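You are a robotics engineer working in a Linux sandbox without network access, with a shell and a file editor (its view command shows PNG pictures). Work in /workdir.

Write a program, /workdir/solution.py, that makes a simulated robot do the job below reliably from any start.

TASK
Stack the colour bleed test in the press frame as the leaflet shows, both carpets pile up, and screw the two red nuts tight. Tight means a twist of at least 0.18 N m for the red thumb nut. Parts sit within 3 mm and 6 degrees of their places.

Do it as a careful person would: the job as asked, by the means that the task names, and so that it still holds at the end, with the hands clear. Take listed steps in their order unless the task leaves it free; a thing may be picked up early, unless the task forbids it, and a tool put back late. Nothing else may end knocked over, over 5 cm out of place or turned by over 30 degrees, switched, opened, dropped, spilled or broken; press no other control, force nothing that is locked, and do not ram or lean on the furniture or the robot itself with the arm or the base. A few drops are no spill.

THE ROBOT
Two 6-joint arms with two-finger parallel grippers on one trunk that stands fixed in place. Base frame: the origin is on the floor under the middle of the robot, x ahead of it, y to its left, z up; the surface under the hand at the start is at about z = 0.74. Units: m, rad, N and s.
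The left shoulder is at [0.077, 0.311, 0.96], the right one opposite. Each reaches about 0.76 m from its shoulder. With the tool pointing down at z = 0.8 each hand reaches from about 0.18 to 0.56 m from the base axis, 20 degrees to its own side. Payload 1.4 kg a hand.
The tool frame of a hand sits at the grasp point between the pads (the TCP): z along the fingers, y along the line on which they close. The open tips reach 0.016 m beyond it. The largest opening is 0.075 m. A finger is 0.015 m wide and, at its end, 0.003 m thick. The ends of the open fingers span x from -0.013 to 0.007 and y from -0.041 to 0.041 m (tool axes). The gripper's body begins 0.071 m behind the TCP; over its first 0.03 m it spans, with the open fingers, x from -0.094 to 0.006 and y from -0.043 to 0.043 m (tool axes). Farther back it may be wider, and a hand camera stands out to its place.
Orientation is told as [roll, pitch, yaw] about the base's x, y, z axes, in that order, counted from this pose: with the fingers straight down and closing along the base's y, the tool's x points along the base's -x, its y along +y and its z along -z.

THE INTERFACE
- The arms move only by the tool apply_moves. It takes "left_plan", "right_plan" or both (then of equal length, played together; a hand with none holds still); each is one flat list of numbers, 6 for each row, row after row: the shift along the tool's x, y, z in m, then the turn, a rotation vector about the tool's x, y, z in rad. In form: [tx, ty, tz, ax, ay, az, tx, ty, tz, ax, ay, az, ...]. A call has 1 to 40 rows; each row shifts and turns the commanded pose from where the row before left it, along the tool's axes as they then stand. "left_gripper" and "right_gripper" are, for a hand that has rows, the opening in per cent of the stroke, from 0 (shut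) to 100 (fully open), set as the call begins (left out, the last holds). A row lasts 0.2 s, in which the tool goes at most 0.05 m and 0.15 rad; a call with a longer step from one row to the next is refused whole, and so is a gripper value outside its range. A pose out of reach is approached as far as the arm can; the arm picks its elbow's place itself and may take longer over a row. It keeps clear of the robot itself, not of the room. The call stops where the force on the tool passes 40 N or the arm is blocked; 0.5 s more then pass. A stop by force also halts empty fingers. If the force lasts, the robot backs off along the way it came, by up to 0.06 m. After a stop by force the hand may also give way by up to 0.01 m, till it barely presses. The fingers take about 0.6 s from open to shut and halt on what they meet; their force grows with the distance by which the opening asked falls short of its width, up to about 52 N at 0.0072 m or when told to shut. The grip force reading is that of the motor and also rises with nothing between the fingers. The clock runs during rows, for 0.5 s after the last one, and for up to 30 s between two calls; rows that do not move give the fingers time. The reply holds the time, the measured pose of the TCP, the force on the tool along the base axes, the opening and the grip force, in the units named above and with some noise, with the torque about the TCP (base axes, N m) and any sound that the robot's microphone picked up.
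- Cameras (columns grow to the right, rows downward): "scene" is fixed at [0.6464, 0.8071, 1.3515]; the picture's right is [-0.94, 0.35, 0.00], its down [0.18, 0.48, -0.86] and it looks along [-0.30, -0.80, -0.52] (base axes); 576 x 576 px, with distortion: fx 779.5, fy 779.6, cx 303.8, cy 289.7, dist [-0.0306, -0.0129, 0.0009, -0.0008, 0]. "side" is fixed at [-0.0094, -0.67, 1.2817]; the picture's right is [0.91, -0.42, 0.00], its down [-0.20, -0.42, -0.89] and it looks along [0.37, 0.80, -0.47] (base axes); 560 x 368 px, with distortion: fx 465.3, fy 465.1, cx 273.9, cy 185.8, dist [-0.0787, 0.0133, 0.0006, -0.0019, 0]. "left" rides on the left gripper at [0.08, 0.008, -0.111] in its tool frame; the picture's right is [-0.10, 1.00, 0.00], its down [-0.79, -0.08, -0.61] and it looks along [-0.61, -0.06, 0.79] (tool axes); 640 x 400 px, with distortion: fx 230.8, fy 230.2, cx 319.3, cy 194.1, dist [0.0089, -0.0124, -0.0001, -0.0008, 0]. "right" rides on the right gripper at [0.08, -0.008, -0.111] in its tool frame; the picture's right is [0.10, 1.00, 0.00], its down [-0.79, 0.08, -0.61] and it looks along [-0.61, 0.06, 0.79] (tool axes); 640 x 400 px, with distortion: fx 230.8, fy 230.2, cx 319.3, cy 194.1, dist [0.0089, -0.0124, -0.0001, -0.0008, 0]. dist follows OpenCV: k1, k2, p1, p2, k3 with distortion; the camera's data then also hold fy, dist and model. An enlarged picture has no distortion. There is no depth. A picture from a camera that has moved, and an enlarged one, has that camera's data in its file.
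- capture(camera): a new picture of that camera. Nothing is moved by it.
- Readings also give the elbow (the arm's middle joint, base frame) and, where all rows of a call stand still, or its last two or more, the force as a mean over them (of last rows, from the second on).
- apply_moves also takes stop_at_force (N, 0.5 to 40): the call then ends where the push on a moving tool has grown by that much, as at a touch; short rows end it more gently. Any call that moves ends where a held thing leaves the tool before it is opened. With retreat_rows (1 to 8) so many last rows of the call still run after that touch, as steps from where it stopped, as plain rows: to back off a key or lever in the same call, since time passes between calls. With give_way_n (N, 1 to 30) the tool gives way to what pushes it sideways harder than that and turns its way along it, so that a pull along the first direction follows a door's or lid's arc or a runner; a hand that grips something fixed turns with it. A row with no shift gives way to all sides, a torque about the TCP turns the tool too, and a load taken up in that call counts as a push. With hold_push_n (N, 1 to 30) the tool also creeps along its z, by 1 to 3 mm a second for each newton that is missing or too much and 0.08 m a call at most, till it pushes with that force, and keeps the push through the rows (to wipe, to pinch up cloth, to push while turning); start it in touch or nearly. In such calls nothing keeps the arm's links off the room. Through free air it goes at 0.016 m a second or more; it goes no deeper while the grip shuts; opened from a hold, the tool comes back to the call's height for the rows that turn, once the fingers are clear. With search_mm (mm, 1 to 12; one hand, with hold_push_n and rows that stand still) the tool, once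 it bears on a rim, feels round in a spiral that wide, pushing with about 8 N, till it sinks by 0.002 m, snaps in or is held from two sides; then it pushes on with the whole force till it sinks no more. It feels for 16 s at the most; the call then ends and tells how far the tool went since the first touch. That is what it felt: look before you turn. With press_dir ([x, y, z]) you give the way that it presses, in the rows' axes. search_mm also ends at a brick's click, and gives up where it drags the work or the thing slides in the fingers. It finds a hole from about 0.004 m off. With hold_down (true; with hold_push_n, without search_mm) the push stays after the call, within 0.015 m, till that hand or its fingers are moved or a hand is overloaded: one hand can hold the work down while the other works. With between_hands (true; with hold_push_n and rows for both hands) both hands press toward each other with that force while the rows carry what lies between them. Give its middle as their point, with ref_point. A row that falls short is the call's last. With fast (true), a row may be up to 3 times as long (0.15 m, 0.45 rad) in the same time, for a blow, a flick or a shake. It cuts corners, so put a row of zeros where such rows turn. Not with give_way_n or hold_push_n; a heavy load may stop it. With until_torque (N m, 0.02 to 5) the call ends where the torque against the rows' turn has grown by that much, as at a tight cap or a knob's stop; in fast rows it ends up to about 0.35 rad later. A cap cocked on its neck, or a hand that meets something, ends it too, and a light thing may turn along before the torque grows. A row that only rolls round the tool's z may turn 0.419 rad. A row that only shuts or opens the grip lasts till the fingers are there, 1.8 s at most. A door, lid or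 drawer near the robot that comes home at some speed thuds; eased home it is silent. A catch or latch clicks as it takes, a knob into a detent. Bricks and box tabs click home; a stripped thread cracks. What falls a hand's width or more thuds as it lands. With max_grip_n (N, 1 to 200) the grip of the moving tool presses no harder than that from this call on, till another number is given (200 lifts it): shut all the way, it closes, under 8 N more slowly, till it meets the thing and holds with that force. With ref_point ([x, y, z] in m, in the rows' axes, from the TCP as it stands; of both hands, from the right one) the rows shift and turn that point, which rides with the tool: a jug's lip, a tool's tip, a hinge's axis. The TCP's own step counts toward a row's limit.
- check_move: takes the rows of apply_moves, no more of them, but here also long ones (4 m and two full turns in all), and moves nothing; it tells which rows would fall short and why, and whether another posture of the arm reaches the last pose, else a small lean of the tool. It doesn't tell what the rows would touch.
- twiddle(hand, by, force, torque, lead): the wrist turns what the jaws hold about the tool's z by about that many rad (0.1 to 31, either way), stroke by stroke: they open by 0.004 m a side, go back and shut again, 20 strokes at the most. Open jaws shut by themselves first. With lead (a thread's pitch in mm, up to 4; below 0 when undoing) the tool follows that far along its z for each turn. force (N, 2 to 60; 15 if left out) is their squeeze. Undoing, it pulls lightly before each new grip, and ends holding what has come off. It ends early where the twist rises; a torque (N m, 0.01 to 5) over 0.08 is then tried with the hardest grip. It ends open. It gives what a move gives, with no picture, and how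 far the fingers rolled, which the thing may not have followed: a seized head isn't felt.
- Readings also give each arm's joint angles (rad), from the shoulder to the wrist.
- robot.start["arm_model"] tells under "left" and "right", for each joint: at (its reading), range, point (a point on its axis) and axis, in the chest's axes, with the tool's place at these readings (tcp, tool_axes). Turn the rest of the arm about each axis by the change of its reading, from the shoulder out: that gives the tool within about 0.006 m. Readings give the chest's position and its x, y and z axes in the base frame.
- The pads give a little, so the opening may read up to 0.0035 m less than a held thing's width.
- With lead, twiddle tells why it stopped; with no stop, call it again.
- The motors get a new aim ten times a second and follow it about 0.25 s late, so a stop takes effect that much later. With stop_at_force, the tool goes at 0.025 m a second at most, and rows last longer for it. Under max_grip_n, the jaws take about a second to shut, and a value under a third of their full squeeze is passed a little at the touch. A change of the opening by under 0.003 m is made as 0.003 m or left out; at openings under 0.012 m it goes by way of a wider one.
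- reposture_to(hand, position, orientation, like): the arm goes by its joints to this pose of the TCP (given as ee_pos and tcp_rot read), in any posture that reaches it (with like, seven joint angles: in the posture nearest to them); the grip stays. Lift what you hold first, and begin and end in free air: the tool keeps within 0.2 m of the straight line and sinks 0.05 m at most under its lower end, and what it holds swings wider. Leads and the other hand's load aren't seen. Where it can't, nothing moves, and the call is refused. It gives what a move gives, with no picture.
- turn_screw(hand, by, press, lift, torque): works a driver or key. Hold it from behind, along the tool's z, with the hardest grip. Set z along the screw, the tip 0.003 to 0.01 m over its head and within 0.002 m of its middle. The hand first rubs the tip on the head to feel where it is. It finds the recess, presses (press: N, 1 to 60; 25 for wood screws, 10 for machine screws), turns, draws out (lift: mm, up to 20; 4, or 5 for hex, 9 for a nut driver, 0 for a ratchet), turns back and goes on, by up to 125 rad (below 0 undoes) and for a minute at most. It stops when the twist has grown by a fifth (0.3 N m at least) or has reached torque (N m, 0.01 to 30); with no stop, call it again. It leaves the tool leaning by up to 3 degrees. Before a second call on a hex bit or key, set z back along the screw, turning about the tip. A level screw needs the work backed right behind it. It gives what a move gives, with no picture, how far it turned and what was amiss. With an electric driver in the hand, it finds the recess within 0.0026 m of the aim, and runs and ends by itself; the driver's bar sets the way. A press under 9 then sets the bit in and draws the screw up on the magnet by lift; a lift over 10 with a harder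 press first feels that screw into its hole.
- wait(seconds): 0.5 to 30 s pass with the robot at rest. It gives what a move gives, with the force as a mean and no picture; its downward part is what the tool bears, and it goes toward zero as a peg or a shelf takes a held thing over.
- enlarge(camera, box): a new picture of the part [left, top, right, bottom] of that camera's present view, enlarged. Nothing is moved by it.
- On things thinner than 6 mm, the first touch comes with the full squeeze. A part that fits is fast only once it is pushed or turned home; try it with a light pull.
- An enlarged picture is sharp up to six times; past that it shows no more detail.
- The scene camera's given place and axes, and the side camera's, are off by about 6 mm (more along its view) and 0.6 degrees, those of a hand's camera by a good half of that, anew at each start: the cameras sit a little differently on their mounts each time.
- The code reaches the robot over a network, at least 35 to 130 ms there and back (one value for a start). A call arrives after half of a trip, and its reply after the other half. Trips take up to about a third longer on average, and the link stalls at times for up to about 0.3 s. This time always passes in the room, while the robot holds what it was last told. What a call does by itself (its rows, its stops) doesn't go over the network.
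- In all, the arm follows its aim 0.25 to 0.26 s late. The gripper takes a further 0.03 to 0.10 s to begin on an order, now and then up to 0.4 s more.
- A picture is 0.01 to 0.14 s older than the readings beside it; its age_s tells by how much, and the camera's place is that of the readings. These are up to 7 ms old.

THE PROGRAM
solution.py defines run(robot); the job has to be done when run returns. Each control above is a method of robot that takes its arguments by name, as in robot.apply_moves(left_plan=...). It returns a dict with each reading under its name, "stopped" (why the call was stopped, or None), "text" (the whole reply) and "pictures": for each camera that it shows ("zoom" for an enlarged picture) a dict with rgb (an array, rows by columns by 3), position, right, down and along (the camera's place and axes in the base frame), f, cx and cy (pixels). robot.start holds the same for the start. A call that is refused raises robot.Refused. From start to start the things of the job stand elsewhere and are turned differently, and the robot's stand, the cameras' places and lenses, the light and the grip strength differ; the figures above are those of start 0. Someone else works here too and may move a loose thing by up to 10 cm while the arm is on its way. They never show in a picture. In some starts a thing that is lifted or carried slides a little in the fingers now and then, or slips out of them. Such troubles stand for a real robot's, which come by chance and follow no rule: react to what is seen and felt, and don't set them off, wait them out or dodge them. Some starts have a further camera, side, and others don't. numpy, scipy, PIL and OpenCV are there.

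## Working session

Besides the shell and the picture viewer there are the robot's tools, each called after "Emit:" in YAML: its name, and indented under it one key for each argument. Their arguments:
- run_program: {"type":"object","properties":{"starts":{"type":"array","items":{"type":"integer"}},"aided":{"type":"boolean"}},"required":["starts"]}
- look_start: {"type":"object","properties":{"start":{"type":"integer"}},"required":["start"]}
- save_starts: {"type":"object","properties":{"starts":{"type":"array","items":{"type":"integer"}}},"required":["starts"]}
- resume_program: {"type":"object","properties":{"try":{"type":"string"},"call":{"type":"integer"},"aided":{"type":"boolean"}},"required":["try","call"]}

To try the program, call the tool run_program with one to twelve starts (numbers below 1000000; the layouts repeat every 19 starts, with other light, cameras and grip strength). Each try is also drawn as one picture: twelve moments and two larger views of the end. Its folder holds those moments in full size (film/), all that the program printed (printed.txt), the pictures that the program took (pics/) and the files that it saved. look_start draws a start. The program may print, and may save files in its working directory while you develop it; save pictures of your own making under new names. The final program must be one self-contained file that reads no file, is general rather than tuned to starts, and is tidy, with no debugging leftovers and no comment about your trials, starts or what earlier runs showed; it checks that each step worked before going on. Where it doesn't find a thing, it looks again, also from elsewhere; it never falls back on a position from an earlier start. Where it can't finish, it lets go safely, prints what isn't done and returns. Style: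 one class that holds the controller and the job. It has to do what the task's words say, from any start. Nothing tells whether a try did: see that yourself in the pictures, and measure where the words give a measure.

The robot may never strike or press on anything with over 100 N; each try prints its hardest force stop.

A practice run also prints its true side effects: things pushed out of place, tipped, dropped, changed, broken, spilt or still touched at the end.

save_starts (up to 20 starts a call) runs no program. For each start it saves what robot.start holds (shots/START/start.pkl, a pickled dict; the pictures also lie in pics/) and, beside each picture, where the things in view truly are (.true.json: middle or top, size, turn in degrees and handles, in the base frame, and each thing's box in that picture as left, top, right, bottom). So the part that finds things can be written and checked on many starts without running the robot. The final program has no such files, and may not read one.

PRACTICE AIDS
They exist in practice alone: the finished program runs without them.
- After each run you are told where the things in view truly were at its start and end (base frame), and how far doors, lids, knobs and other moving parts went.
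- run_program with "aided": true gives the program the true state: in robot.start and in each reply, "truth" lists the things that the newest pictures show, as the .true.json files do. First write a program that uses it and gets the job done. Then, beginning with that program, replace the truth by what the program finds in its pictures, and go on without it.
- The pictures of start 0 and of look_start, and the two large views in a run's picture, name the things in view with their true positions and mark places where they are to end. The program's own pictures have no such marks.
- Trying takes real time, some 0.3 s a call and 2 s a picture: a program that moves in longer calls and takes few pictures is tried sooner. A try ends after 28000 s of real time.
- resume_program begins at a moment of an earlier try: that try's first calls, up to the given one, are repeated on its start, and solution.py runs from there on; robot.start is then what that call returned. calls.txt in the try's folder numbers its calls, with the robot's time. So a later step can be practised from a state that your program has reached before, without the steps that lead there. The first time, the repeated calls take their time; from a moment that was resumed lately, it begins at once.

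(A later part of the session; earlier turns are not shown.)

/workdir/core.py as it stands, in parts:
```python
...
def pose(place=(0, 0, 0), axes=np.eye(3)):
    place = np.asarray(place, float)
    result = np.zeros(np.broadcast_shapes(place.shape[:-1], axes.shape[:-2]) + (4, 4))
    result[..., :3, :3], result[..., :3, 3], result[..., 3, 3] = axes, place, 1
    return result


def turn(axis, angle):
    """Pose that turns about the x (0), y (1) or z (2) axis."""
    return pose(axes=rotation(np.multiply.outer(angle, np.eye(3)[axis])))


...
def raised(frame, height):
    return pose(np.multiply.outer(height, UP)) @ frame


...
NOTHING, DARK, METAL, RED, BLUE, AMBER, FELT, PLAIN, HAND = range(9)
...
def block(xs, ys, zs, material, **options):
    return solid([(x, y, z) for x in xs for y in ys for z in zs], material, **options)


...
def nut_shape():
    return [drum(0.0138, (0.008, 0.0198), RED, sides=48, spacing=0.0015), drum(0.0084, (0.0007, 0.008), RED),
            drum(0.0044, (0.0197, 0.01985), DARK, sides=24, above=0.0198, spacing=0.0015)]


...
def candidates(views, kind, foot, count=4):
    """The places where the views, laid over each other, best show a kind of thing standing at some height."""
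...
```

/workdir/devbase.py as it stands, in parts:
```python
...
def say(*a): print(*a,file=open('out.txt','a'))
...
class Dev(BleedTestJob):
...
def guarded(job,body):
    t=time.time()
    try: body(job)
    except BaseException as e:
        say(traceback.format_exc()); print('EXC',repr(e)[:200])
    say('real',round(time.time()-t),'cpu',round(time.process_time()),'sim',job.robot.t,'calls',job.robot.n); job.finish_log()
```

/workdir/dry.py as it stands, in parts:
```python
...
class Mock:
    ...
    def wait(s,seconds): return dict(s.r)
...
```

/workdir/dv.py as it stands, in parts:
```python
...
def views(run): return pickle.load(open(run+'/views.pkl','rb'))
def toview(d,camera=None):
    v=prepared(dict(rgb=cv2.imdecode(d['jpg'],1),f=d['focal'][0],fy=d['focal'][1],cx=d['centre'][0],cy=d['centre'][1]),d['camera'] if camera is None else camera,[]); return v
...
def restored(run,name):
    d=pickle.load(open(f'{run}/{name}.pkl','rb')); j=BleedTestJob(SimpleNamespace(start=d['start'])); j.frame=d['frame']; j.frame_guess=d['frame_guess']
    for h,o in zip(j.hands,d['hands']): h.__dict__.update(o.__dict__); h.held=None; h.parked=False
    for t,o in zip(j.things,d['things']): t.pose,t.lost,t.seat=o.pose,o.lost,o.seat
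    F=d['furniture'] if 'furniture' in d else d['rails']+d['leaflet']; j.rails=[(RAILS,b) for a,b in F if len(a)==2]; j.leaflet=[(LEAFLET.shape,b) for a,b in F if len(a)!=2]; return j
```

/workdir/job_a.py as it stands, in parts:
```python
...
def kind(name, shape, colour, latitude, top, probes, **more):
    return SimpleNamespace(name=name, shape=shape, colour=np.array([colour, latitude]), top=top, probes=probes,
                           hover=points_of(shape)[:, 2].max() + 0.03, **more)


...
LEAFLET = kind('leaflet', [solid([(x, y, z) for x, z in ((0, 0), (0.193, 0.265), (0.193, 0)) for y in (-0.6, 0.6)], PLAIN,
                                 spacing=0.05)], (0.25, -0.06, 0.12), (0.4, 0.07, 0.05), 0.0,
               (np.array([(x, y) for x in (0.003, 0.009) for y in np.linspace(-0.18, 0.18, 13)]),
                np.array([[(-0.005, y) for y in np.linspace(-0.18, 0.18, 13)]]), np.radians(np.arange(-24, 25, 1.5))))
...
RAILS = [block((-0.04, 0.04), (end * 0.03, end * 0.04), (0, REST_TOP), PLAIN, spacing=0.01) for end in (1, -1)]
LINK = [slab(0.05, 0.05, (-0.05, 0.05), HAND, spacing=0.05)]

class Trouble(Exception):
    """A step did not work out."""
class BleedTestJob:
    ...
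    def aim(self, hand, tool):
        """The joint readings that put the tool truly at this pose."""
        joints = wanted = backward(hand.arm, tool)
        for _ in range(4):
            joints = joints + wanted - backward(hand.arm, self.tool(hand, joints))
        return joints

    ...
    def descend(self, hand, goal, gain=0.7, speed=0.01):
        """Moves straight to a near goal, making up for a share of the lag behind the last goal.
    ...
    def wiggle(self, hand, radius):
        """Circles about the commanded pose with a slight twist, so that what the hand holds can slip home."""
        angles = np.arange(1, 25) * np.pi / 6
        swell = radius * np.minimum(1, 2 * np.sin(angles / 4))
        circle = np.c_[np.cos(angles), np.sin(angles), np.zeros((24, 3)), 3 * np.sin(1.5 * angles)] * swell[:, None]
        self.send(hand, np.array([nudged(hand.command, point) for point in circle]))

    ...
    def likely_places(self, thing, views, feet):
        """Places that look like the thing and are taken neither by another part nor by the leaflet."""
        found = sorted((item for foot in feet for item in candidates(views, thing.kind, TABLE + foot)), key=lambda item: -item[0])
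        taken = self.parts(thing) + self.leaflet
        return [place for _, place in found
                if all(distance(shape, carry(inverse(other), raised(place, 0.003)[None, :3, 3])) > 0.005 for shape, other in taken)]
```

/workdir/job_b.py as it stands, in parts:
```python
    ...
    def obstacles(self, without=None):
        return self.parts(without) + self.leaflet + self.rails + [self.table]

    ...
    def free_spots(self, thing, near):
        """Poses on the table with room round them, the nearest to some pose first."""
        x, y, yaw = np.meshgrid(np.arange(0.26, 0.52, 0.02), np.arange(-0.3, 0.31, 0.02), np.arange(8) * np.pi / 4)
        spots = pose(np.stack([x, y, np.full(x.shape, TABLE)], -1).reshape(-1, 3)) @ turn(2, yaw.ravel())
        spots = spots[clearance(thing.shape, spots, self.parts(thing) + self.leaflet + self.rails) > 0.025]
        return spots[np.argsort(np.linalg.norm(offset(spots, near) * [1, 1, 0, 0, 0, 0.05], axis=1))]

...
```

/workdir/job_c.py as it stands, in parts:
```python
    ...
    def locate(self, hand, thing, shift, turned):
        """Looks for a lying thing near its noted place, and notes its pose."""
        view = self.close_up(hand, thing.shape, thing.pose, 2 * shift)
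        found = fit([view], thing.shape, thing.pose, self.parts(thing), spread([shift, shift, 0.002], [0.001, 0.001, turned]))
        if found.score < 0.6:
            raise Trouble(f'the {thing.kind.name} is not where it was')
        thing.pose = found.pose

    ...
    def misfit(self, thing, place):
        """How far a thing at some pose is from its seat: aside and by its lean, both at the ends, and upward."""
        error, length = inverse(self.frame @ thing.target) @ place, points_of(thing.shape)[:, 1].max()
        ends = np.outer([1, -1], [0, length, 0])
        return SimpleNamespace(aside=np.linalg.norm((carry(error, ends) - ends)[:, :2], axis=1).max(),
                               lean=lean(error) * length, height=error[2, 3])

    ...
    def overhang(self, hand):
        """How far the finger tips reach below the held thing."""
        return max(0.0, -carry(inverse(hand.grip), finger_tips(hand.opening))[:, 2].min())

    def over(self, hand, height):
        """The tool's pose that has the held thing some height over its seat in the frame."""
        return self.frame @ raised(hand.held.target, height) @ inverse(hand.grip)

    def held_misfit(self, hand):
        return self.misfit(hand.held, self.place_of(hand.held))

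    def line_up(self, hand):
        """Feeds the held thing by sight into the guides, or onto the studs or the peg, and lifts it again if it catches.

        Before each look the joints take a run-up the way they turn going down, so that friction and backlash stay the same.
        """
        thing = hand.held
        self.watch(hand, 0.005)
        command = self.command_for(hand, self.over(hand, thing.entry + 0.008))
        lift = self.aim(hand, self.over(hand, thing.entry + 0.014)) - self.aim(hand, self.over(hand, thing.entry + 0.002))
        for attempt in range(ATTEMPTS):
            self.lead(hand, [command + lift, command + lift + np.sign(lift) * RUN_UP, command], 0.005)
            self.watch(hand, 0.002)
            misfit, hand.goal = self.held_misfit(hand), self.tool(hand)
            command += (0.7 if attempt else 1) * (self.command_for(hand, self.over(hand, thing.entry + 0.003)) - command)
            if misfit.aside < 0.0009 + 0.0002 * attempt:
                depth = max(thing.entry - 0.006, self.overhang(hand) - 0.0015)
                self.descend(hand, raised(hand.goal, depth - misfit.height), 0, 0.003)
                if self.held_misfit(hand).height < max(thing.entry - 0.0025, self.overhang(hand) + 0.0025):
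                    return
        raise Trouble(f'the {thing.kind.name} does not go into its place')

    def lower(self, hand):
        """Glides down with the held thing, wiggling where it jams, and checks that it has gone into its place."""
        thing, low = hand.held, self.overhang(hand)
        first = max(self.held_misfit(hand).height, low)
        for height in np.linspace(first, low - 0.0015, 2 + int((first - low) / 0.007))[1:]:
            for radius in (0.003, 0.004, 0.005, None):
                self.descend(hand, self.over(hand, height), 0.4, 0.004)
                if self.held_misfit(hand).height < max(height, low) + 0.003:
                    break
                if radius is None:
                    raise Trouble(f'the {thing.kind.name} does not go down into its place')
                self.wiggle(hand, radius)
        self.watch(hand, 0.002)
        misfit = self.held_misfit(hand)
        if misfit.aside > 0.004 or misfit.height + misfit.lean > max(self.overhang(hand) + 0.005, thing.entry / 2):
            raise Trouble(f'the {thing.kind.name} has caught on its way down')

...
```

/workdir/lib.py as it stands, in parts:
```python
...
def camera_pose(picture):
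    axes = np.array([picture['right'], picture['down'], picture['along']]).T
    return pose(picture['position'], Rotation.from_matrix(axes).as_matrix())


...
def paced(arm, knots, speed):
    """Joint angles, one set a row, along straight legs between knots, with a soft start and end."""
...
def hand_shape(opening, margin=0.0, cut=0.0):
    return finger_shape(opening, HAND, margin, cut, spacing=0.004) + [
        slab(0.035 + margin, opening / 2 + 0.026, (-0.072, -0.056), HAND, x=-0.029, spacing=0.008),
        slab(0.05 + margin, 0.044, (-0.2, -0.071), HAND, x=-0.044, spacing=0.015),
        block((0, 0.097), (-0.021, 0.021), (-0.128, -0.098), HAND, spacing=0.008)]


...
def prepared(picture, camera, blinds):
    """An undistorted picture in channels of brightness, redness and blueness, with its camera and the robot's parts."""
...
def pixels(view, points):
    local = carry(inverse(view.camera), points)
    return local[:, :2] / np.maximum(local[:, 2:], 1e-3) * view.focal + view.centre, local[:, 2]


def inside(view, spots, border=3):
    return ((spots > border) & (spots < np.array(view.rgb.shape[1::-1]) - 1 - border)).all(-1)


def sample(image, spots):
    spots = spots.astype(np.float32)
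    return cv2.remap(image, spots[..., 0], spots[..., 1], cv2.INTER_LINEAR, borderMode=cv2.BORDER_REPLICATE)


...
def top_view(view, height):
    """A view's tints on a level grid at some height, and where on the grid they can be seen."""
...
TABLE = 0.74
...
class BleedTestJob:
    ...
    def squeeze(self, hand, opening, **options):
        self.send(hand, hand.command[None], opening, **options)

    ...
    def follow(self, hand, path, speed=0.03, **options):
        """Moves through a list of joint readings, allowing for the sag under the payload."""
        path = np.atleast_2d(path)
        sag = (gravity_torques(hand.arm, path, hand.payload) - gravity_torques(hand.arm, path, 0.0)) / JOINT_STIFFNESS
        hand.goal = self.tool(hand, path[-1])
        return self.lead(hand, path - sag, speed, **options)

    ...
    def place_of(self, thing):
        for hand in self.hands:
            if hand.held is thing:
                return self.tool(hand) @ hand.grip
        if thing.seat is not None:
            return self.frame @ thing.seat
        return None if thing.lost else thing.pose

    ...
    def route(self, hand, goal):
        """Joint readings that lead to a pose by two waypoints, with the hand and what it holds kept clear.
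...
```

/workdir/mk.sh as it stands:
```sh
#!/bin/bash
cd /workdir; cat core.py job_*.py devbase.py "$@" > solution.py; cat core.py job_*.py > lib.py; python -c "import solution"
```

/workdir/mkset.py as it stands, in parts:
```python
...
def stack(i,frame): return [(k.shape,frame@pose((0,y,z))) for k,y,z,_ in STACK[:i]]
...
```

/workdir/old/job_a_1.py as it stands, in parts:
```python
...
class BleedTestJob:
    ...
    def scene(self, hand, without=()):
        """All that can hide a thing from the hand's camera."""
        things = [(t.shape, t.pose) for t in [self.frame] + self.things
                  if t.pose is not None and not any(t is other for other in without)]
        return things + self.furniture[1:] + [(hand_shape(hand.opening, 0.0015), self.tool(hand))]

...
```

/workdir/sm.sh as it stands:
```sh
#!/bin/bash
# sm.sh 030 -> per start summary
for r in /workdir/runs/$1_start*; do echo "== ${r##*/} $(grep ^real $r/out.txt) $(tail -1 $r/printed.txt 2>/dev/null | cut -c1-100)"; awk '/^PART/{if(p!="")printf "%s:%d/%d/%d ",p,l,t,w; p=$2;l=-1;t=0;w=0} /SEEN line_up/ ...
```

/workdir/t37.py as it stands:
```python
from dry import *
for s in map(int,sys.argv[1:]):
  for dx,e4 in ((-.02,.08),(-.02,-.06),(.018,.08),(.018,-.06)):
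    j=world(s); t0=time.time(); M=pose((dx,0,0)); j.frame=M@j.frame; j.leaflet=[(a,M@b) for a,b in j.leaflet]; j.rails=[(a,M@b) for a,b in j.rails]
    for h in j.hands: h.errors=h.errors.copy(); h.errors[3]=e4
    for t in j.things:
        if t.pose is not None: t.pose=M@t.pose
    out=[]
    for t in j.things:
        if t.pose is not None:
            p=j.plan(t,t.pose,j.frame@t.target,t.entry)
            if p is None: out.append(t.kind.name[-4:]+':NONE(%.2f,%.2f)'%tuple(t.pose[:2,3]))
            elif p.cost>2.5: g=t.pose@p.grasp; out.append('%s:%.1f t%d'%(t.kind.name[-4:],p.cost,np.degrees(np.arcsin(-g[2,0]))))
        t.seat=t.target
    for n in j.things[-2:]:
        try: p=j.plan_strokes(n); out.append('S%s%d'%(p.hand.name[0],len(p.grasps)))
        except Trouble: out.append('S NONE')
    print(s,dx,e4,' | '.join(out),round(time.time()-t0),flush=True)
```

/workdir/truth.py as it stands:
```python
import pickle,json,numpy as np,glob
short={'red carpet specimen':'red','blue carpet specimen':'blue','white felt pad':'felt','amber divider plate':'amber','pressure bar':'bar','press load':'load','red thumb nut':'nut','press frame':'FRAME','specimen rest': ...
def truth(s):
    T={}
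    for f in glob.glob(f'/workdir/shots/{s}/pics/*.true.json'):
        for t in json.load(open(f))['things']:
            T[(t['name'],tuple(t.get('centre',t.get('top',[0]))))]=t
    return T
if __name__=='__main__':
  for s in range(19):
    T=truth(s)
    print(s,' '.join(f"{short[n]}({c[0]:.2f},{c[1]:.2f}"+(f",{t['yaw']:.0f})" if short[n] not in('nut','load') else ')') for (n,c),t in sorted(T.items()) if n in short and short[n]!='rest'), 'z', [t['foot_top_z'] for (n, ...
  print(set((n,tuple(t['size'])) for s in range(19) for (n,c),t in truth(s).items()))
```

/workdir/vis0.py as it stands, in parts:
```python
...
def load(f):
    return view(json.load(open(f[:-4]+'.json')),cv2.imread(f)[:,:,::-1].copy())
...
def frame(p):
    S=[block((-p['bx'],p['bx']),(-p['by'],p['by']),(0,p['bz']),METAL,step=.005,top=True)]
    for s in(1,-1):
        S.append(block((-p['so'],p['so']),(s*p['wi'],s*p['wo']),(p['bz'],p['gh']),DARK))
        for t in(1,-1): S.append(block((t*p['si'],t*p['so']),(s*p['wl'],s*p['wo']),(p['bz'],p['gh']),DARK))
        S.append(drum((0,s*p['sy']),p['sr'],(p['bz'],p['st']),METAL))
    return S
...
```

```bash
cd /workdir && cat > t38.py <<'EOF'
import re,sys,glob,numpy as np
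parts=sys.argv[2]
for r in sorted(glob.glob(f'runs/{sys.argv[1]}_start*')):
    out={}
    for l in open(r+'/out.txt'):
        if l.startswith('PART'): p=l.split()[1]
        n=lambda s:[float(x) for x in re.findall(r'-?\d+\.?\d*',s)]
        if 'SEEN line_up' in l: s=n(l)
        if 'step line_up' in l: out.setdefault(p,[]).append('(%.1f,%.1f|%.0f)%.1f'%(s[0],s[1],s[2],n(l)[3]))
        if 'step lower' in l: out[p].append('%.0f'%n(l)[3])
        if 'WIGGLE' in l: out[p].append('W')
    for p in out:
        if p in parts: print(r.split('start')[1],p,' '.join(out[p]))
EOF
python t38.py 030 78; python - <<'EOF'
import cv2,numpy as np
ims=[cv2.imread(f) for f in ('/workdir/runs/030_start12/v0456.jpg','/workdir/runs/030_start2/v0336.jpg','/workdir/runs/030_start2/v0344.jpg','/workdir/runs/030_start2/v0350.jpg')]
ims=[cv2.resize(i,(560,350)) for i in ims]
cv2.imwrite('/workdir/view/a.png',np.vstack([np.hstack(ims[:2]),np.hstack(ims[2:])]))
EOF
```

```text
0 7 (0.5,0.0|4)2.8 -0 2
0 8 (0.2,0.4|3)2.4 -0 1
10 7 (-0.6,0.4|2)4.6 (0.1,-1.3|4)5.3 (0.7,0.6|4)4.4 (0.4,0.1|3)1.2 -1 2
10 8 (-1.0,0.5|2)4.5 (0.3,-0.5|4)0.9 2 2
12 7 (-0.4,0.2|3)-0.2 -1 1
14 7 (-0.9,-0.2|1)1.7 2 2
14 8 (0.2,-0.1|8)1.2 0 1
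15 7 (-0.1,0.4|4)0.4 -0 2
15 8 (0.6,0.8|6)4.0 (-0.3,-0.2|0)3.7 (-0.3,-0.3|4)3.9 (1.1,0.5|5)3.7 (-0.4,-0.5|3)5.1 (-0.8,-0.4|2)4.2 (0.5,-0.5|3)5.0 (0.1,1.1|4)4.7 (0.1,0.5|4)4.2 (0.1,0.7|3)1.3 1 2
16 7 (-0.9,-0.4|4)-0.8 -0 2
16 8 (0.8,0.3|4)-0.1 -0 1
3 7 (-0.4,0.3|4)4.4 (0.1,-0.6|1)4.5 (0.6,0.6|4)2.3 -0 3
3 8 (0.5,-0.5|5)-0.6 0 2
5 7 (1.0,0.0|4)1.3 1 1
5 8 (0.2,1.1|4)0.4 -0 1
6 7 (0.7,-0.2|4)3.4 7 W -4 1
6 8 (-0.4,-0.9|2)1.3 0 2
7 7 (0.2,0.8|2)0.6 -2 2
7 8 (0.5,0.2|2)5.0 (1.0,0.5|7)4.7 (-0.0,0.4|2)4.2 (-0.8,-0.0|2)1.7 -2 2
9 7 (0.1,-0.8|3)3.9 (-0.6,0.3|3)1.4 -0 2
9 8 (-0.5,0.4|3)1.5 -0 2
```

View /workdir/view/a.png

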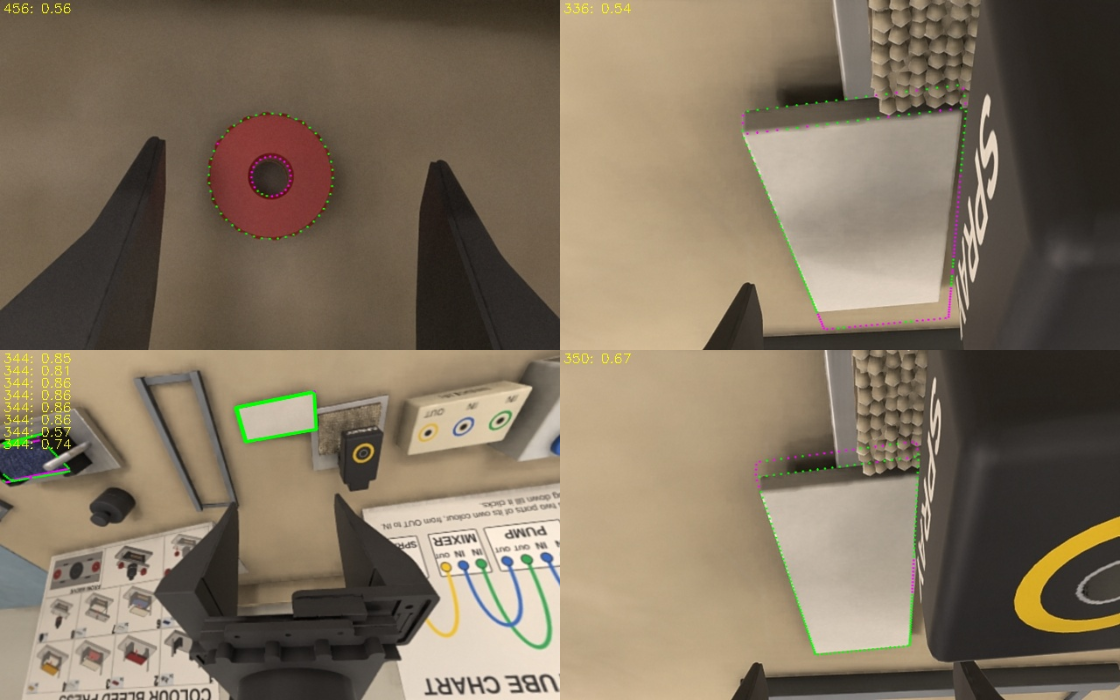

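```bash
cd /workdir && cat > t39.py <<'EOF'
import truth,numpy as np,collections
D=collections.defaultdict(list)
for s in range(19):
    T=truth.truth(s); F=np.array([c for n,c in T if n=='press frame'][0])
    for (n,c),t in T.items():
        if len(c)==3: D[n].append(np.r_[c[0]-F[0],c[1]-F[1],t.get('foot_top_z',[0,0])[1]-.74,t.get('size',[0,0,0]),t.get('yaw',0),c[0],c[1]])
for n,v in D.items():
    v=np.array(v); print('%-26s n%2d dx %.2f..%.2f dy %.3f..%.3f top %.3f size %s yaw %d..%d  x %.2f..%.2f y %.2f..%.2f'%(n[:26],len(v),v[:,0].min(),v[:,0].max(),v[:,1].min(),v[:,1].max(),v[:,2].max(),v[0,3:6].round(3).tolist(),v[:,6].min(),v[:,6].max(),v[:,7].min(),v[:,7].max(),v[:,8].min(),v[:,8].max()))
EOF
python t39.py
```

```text
red carpet specimen        n19 dx -0.15..-0.02 dy 0.167..0.249 top 0.022 size [0.1, 0.044, 0.01] yaw -110..-53  x 0.23..0.46 y 0.09..0.27
white felt pad             n38 dx -0.09..0.12 dy 0.164..0.278 top 0.018 size [0.1, 0.044, 0.006] yaw -114..-52  x 0.29..0.61 y 0.09..0.34
amber divider plate        n19 dx -0.07..0.11 dy -0.240..-0.159 top 0.018 size [0.1, 0.044, 0.006] yaw -117..-58  x 0.42..0.59 y -0.30..-0.09
blue carpet specimen       n19 dx -0.14..0.05 dy -0.252..-0.163 top 0.022 size [0.1, 0.044, 0.01] yaw -113..-54  x 0.34..0.53 y -0.33..-0.12
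pressure bar               n19 dx -0.20..0.09 dy -0.153..0.132 top 0.028 size [0.176, 0.044, 0.028] yaw -127..117  x 0.20..0.53 y -0.23..0.15
press load                 n19 dx -0.20..0.11 dy -0.305..0.057 top 0.062 size [0.05, 0.05, 0.062] yaw -177..178  x 0.22..0.60 y -0.36..0.08
red thumb nut              n38 dx -0.19..0.13 dy -0.289..0.047 top 0.020 size [0.028, 0.028, 0.02] yaw -176..176  x 0.20..0.62 y -0.36..0.11
specimen rest              n35 dx -0.10..0.08 dy -0.244..0.239 top 0.012 size [0.078, 0.131, 0.012] yaw -115..-55  x 0.29..0.56 y -0.31..0.30
blue tube plug             n38 dx -0.16..-0.08 dy 0.428..0.428 top 0.016 size [0.015, 0.015, 0.048] yaw 1..1  x 0.23..0.46 y 0.35..0.50
press frame                n19 dx 0.00..0.00 dy 0.000..0.000 top 0.086 size [0.18, 0.084, 0.086] yaw -90..-90  x 0.39..0.54 y -0.07..0.07
green tube plug            n 6 dx -0.20..-0.12 dy 0.608..0.608 top 0.016 size [0.015, 0.015, 0.048] yaw 1..1  x 0.19..0.37 y 0.58..0.63
yellow tube plug           n 3 dx -0.04..-0.04 dy 0.608..0.608 top 0.016 size [0.015, 0.015, 0.048] yaw 1..1  x 0.35..0.45 y 0.58..0.63
leaflet                    n 9 dx 0.22..0.31 dy -0.050..0.092 top 0.265 size [0.42, 0.193, 0.265] yaw -99..-87  x 0.60..0.70 y -0.09..0.12
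red carpet strip           n 2 dx -0.31..-0.31 dy -0.737..-0.737 top 0.091 size [0.05, 0.011, 0.086] yaw -180..-180  x 0.07..0.17 y -0.71..-0.66
orange seal ring           n 1 dx -0.17..-0.17 dy -0.790..-0.790 top 0.016 size [0.158, 0.156, 0.016] yaw -180..-180  x 0.22..0.22 y -0.71..-0.71
cream carpet strip         n 1 dx -0.40..-0.40 dy -0.737..-0.737 top 0.091 size [0.05, 0.011, 0.086] yaw -180..-180  x 0.09..0.09 y -0.71..-0.71
```

```bash
cd /workdir && cat > t40.py <<'EOF'
from dv import *
V=[d for d in views('runs/030_start2') if d['full']]
F=V[-1]['frame']; print(F[:3,3])
G=np.stack(np.meshgrid(np.arange(.40,-.3,-.002),np.arange(.62,-.62,-.002),indexing='ij'),-1)
tot=np.zeros(G.shape[:2]+(3,)); best=np.zeros(G.shape[:2])
for d in V:
    v=toview(d); P=np.c_[(G+F[:2,3]).reshape(-1,2),np.full(G[...,0].size,TABLE)]; s,z=pixels(v,P); s=s.reshape(G.shape); z=z.reshape(G.shape[:2])
    v.blinds=[(hand_shape(.075,.004),d['tool'])]; top_view(v,TABLE)
    w=inside(v,s)*(z>.02)*(sample(v.free,s)>.9)/(((G+F[:2,3]-v.camera[:2,3])**2).sum(-1)+.01); m=w>best; tot[m]=sample(v.rgb,s)[m]; best=np.maximum(best,w)
im=tot.astype(np.uint8).copy()
for y in np.arange(-.6,.61,.1): cv2.line(im,(int((.62-y)/.002),0),(int((.62-y)/.002),8),(255,255,0)); cv2.putText(im,'%.1f'%y,(int((.62-y)/.002)-10,20),0,.35,(255,255,0))
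for x in np.arange(-.2,.35,.1): cv2.line(im,(0,int((.4-x)/.002)),(8,int((.4-x)/.002)),(255,255,0)); cv2.putText(im,'%.1f'%x,(10,int((.4-x)/.002)+4),0,.35,(255,255,0))
sc=cv2.imread(glob.glob('shots/2/pics/*scene.png')[0])[:,:,::-1]
im=cv2.resize(im,None,fx=1.3,fy=1.3); H=im.shape[0]
cv2.imwrite('view/a.png',np.hstack([im,cv2.resize(sc,(H,H))])[:,:,::-1])
EOF
python t40.py
```

```text
[ 0.4857 -0.0737  0.7409]
```

View /workdir/view/a.png

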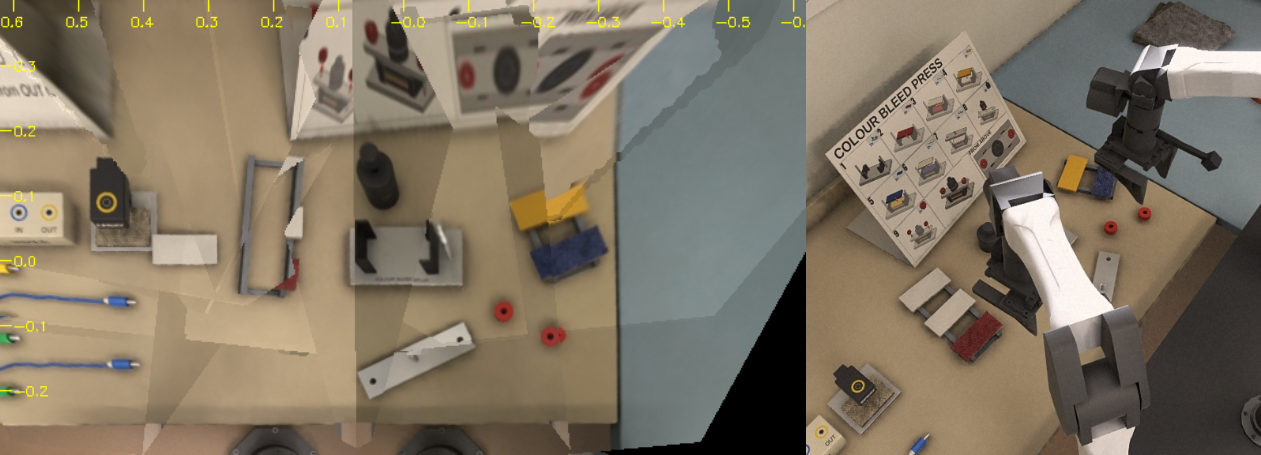

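```bash
cd /workdir && cat > t41.py <<'EOF'
from dv import *
V={d['n']:d for d in views('runs/030_start2')}; F=V[344]['frame']
st=pickle.load(open('shots/2/start.pkl','rb')); p=st['pictures']['scene']; a=prepared(p,camera_pose(p),[]); b=toview(V[344])
A=np.zeros((3,3));B=np.zeros(3)
for v,s in ((a,(64.6,488.7)),(b,(416,113))):
    r=v.camera[:3,:3]@np.r_[(np.array(s)-v.centre)/v.focal,1]; r/=np.linalg.norm(r); M=np.eye(3)-np.outer(r,r); A+=M; B+=M@v.camera[:3,3]
P=np.linalg.solve(A,B); print('ring',P-F[:3,3])
def at(v,s,z):
    r=v.camera[:3,:3]@np.r_[(np.array(s)-v.centre)/v.focal,1]; return v.camera[:3,3]+r*(z-v.camera[2,3])/r[2]-F[:3,3]
for s in ((341,80),(382,76),(383,122),(346,128),(352,140),(376,138)): print(at(b,np.array(s)*8/7,P[2]).round(3))
for s in ((310,65),(384,55),(389,109),(317,120)): print('tray',at(b,np.array(s)*8/7,.75).round(3))
for s in ((408,52),(532,30),(415,105),(520,62)): print('box',at(b,np.array(s)*8/7,.78).round(3))
for s in ((362,160),(560,150)): print('chart',at(b,np.array(s)*8/7,.74).round(3))
print(V[350]['camera'][:3,3]-F[:3,3],V[336]['camera'][:3,3]-F[:3,3])
EOF
python t41.py
```

```text
ring [0.0408 0.4211 0.1074]
[0.007 0.397 0.107]
[0.009 0.433 0.107]
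[0.058 0.442 0.107]
[0.058 0.404 0.107]
[0.076 0.412 0.107]
[0.077 0.438 0.107]
tray [0.018 0.38  0.009]
tray [0.023 0.473 0.009]
tray [0.101 0.493 0.009]
tray [0.101 0.385 0.009]
box [0.015 0.487 0.039]
box [0.016 0.611 0.039]
box [0.084 0.512 0.039]
box [0.049 0.618 0.039]
chart [ 0.208  0.467 -0.001]
chart [ 0.247  0.826 -0.001]
[0.0183 0.4759 0.1129] [0.019  0.4758 0.0946]
```

```bash
cd /workdir && sed -i 's/self\.leaflet/self.fixtures/g' job_*.py && sed -i 's/j\.leaflet/j.fixtures/g' dry.py dv.py t37.py && python - <<'EOF'
def sub(f,*pairs):
    s=open(f).read()
    for a,b in pairs:
        assert s.count(a)==1,(f,a,s.count(a)); s=s.replace(a,b)
    open(f,'w').write(s)
sub('job_a.py',("            self.fixtures = [(LEAFLET.shape, place) for _, place in candidates(views, LEAFLET, TABLE, 1)]\n",
"            self.fixtures = [(LEAFLET.shape, place) for _, place in candidates(views, LEAFLET, TABLE, 1)]\n            self.fixtures.append((NEXT_STATION, pose(self.frame[:3, 3])))\n"),
("LINK = [","NEXT_STATION = [block((-0.01, 0.2), (0.385, 0.6), (0, 0.11), PLAIN, spacing=0.01)]\nLINK = ["),
("taken neither by another part nor by the leaflet","taken neither by another part nor by a fixture"))
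sub('job_b.py',("np.arange(0.26, 0.52, 0.02), np.arange(-0.3, 0.31, 0.02), np.arange(8) * np.pi / 4)\n        spots = pose(np.stack([x, y, np.full(x.shape, TABLE)], -1).reshape(-1, 3)) @ turn(2, yaw.ravel())",
"np.arange(-0.15, 0.12, 0.02), np.arange(-0.23, 0.3, 0.02), np.arange(8) * np.pi / 4)\n        spots = pose(np.c_[x.ravel(), y.ravel(), np.zeros(x.size)] + [*self.frame[:2, 3], TABLE]) @ turn(2, yaw.ravel())"))
sub('core.py',("sides=24, above=0.0198, spacing=0.0015)","sides=24, weight=0.5, above=0.0198, spacing=0.0015)"))
sub('job_c.py',("        if found.score < 0.6:\n            raise Trouble(f'the {thing.kind.name} is not where","        if found.score < 0.5:\n            raise Trouble(f'the {thing.kind.name} is not where"),
('''                depth = max(thing.entry - 0.006, self.overhang(hand) - 0.0015)
                self.descend(hand, raised(hand.goal, depth - misfit.height), 0, 0.003)
                if self.held_misfit(hand).height < max(thing.entry - 0.0025, self.overhang(hand) + 0.0025):
                    return
''','''                depth = max(thing.entry - 0.006, self.overhang(hand) - 0.0015)
                self.descend(hand, raised(hand.goal, depth - misfit.height), 0, 0.003)
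                if self.gets_below(hand, depth + 0.0035, [0.003]):
                    return
'''),
('''            for radius in (0.003, 0.004, 0.005, None):
                self.descend(hand, self.over(hand, height), 0.4, 0.004)
                if self.held_misfit(hand).height < max(height, low) + 0.003:
                    break
                if radius is None:
                    raise Trouble(f'the {thing.kind.name} does not go down into its place')
                self.wiggle(hand, radius)
''','''            self.descend(hand, self.over(hand, height), 0.4, 0.004)
            if not self.gets_below(hand, max(height, low) + 0.004, [0.003, 0.004, 0.005]):
                raise Trouble(f'the {thing.kind.name} does not go down into its place')
'''),
('''    def line_up(''','''    def gets_below(self, hand, height, radii):
        """Whether the held thing is below some height over its seat, or gets there by wiggles of these sizes."""
        for radius in radii:
            if self.held_misfit(hand).height > height:
                self.wiggle(hand, radius)
        return self.held_misfit(hand).height <= height

    def line_up('''))
sub('dry.py',("j.fixtures=[(LEAFLET.shape,p) for n,p in T if n=='leaflet']","j.fixtures=[(LEAFLET.shape,p) for n,p in T if n=='leaflet']+[(NEXT_STATION,j.frame)]"))
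s=open('dv.py').read(); i=s.index("    F=d['furniture']"); j=s.index("return j",i)
open('dv.py','w').write(s[:i]+"    j.rails=[(RAILS,b) for a,b in d['rails']]; j.fixtures=[(LEAFLET.shape if k==0 else NEXT_STATION,b) for k,(a,b) in enumerate(d.get('fixtures') or d['leaflet'])]; "+s[j:])
EOF
./mk.sh full.py; python t38.py 030 0123456 | awk '{print}' | grep -E "W|\) ?[3-9]\.[0-9]" | cut -c1-170; cat runs/030_start*/out.txt | grep MISFIT | awk '{a=$2>a?$2:a; h=$3>h?$3:h; l=$3<l?$3:l; t=$4>t?$4:t} END{print "max aside",a,"h",l,h,"lean",t}'
```

```text
15 2 (-0.1,0.6|5)3.8 (0.4,-0.3|2)1.9 1 2
15 3 (-1.0,-0.4|1)3.1 1 3
15 4 (0.1,-0.6|4)3.2 3
16 5 (-0.3,0.0|3)3.1 4 W 1 2 1 0 2
2 0 (0.1,0.6|1)3.7 (0.5,-0.5|5)0.0 1 1 0 3
2 2 (0.9,-0.4|4)3.6 (-0.5,0.6|4)0.7 0 2
2 3 (-0.4,-0.4|3)3.7 (0.1,1.1|3)4.9 (-0.6,-0.3|4)1.3 3
3 0 (0.0,0.2|8)4.2 (0.2,-0.5|4)2.3 -1 2 -0 -1 3
3 4 (-0.5,0.0|1)3.2 3
3 6 (-0.2,-0.5|3)3.4 0 2 2
5 1 (-0.1,1.3|2)4.1 (0.9,-0.2|5)1.9 0 0 3
6 2 (-0.4,-0.3|2)3.9 (-0.2,0.8|4)0.6 -0 2
7 5 (0.5,-0.7|3)4.5 (0.3,-1.4|6)4.3 (-0.6,-0.0|2)0.2 -2 -2 1 0 2
9 0 (0.1,-0.1|4)3.3 -0 1 0 -1 3
9 4 (-0.4,-0.3|8)3.3 3
max aside 1.8 h -0.9 0.6 lean 1.2
```

```bash
cd /workdir && grep -H -E "slipped|left the tool|thud|heard|sound" runs/02[35]_start*/out.txt runs/030_start*/out.txt | sed 's/runs\///; s/\/out.txt//; s/  */ /g' | cut -c1-210 | head -30; cat > t42.py <<'EOF'
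import re,sys,glob,pickle,numpy as np
# slides: change of grip between watches
for r in sorted(glob.glob(f'runs/{sys.argv[1]}_start*')):
    out=[]
    L=open(r+'/out.txt').read().split('\n')
    for i,l in enumerate(L):
        if l.startswith('PART'): p=l.split()[1]; k=0
        if 'SEEN' in l:
            k+=1; m=[np.array([float(x) for x in re.findall(r'-?\d+\.?\d*',L[i-d].split('] [')[-1])]) for d in (1,2)]
            if len(m[0])==6 and (abs(m[0][:3]).max()>3.5 or abs(m[0][3:5]).max()>60): out.append('P%s#%d %s'%(p,k,m[0].round().astype(int).tolist()))
    print(r.split('start')[1],*out)
EOF
python t42.py 030
```

```text
023_start11: !! 286 apply_moves stopped in row 12 (left hand): the held thing left the tool; the commanded pose is now the measured one ['stopped in row 12 (left hand): the held thing left the tool; the command
023_start11: REGROUP 286 Trouble('the white felt slipped out of the fingers')
023_start9: !! 184 apply_moves stopped in row 5 (left hand): the held thing left the tool; the commanded pose is now the measured one ['stopped in row 5 (left hand): the held thing left the tool; the commanded 
023_start9: REGROUP 187 Trouble('the white felt slipped out of the fingers')
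023_start9: !! 247 apply_moves stopped in row 5 (left hand): the held thing left the tool; the commanded pose is now the measured one ['stopped in row 5 (left hand): the held thing left the tool; the commanded 
023_start9: REGROUP 251 Trouble('the white felt slipped out of the fingers')
0 P3#1 [0, 1, -4, 10, 3, -11] P4#1 [0, -1, -5, -41, -11, 7]
10
12 P0#1 [0, 2, -6, -44, 1, 4]
14
15
16
2
3 P1#1 [0, 0, -5, -32, -1, -11] P6#2 [0, 0, -5, -8, -1, 0]
5 P7#1 [0, 4, -2, 10, 4, -4]
6
7
9 P1#2 [0, 0, -5, -29, 10, -6]
```

```bash
cd /workdir && cat > drops.py <<'EOF'
import os,re
class Dropper(Dev):
    """lets chosen parts fall once, part way along their carry"""
    def __init__(s,robot):
        super().__init__(robot); n=int(re.findall(r'start(\d+)',os.getcwd())[-1]); s.rng=np.random.default_rng(n)
        s.todo=set() if n<1000 else set(range(n%3,9,3))
    def move(s,hand,goal,**o):
        if hand.held and s.tag in s.todo:
            s.todo.discard(s.tag); path=paced(hand.arm,np.vstack([hand.joints,s.route(hand,goal)]),.01); k=int(s.rng.uniform(0,.85)*len(path))
            s.follow(hand,path[:k+1],**o); t=hand.held; say('  DROP',s.robot.n,t.kind.name,'%d/%d'%(k,len(path)),(s.place_of(t)[:3,3]-s.frame[:3,3]).round(3))
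            hand.held=None; s.squeeze(hand,hand.opening+.006); s.robot.wait(seconds=1); hand.held=t; s.squeeze(hand,0)
        super().move(hand,goal,**o)
def run(robot): guarded(Dropper(robot),Dev.run)
EOF
sed -i 's#/REGROUP/{m=m#/REGROUP|DROP|FOUND/{m=m#' sm.sh; ./mk.sh drops.py
```

```text
(no output)
```

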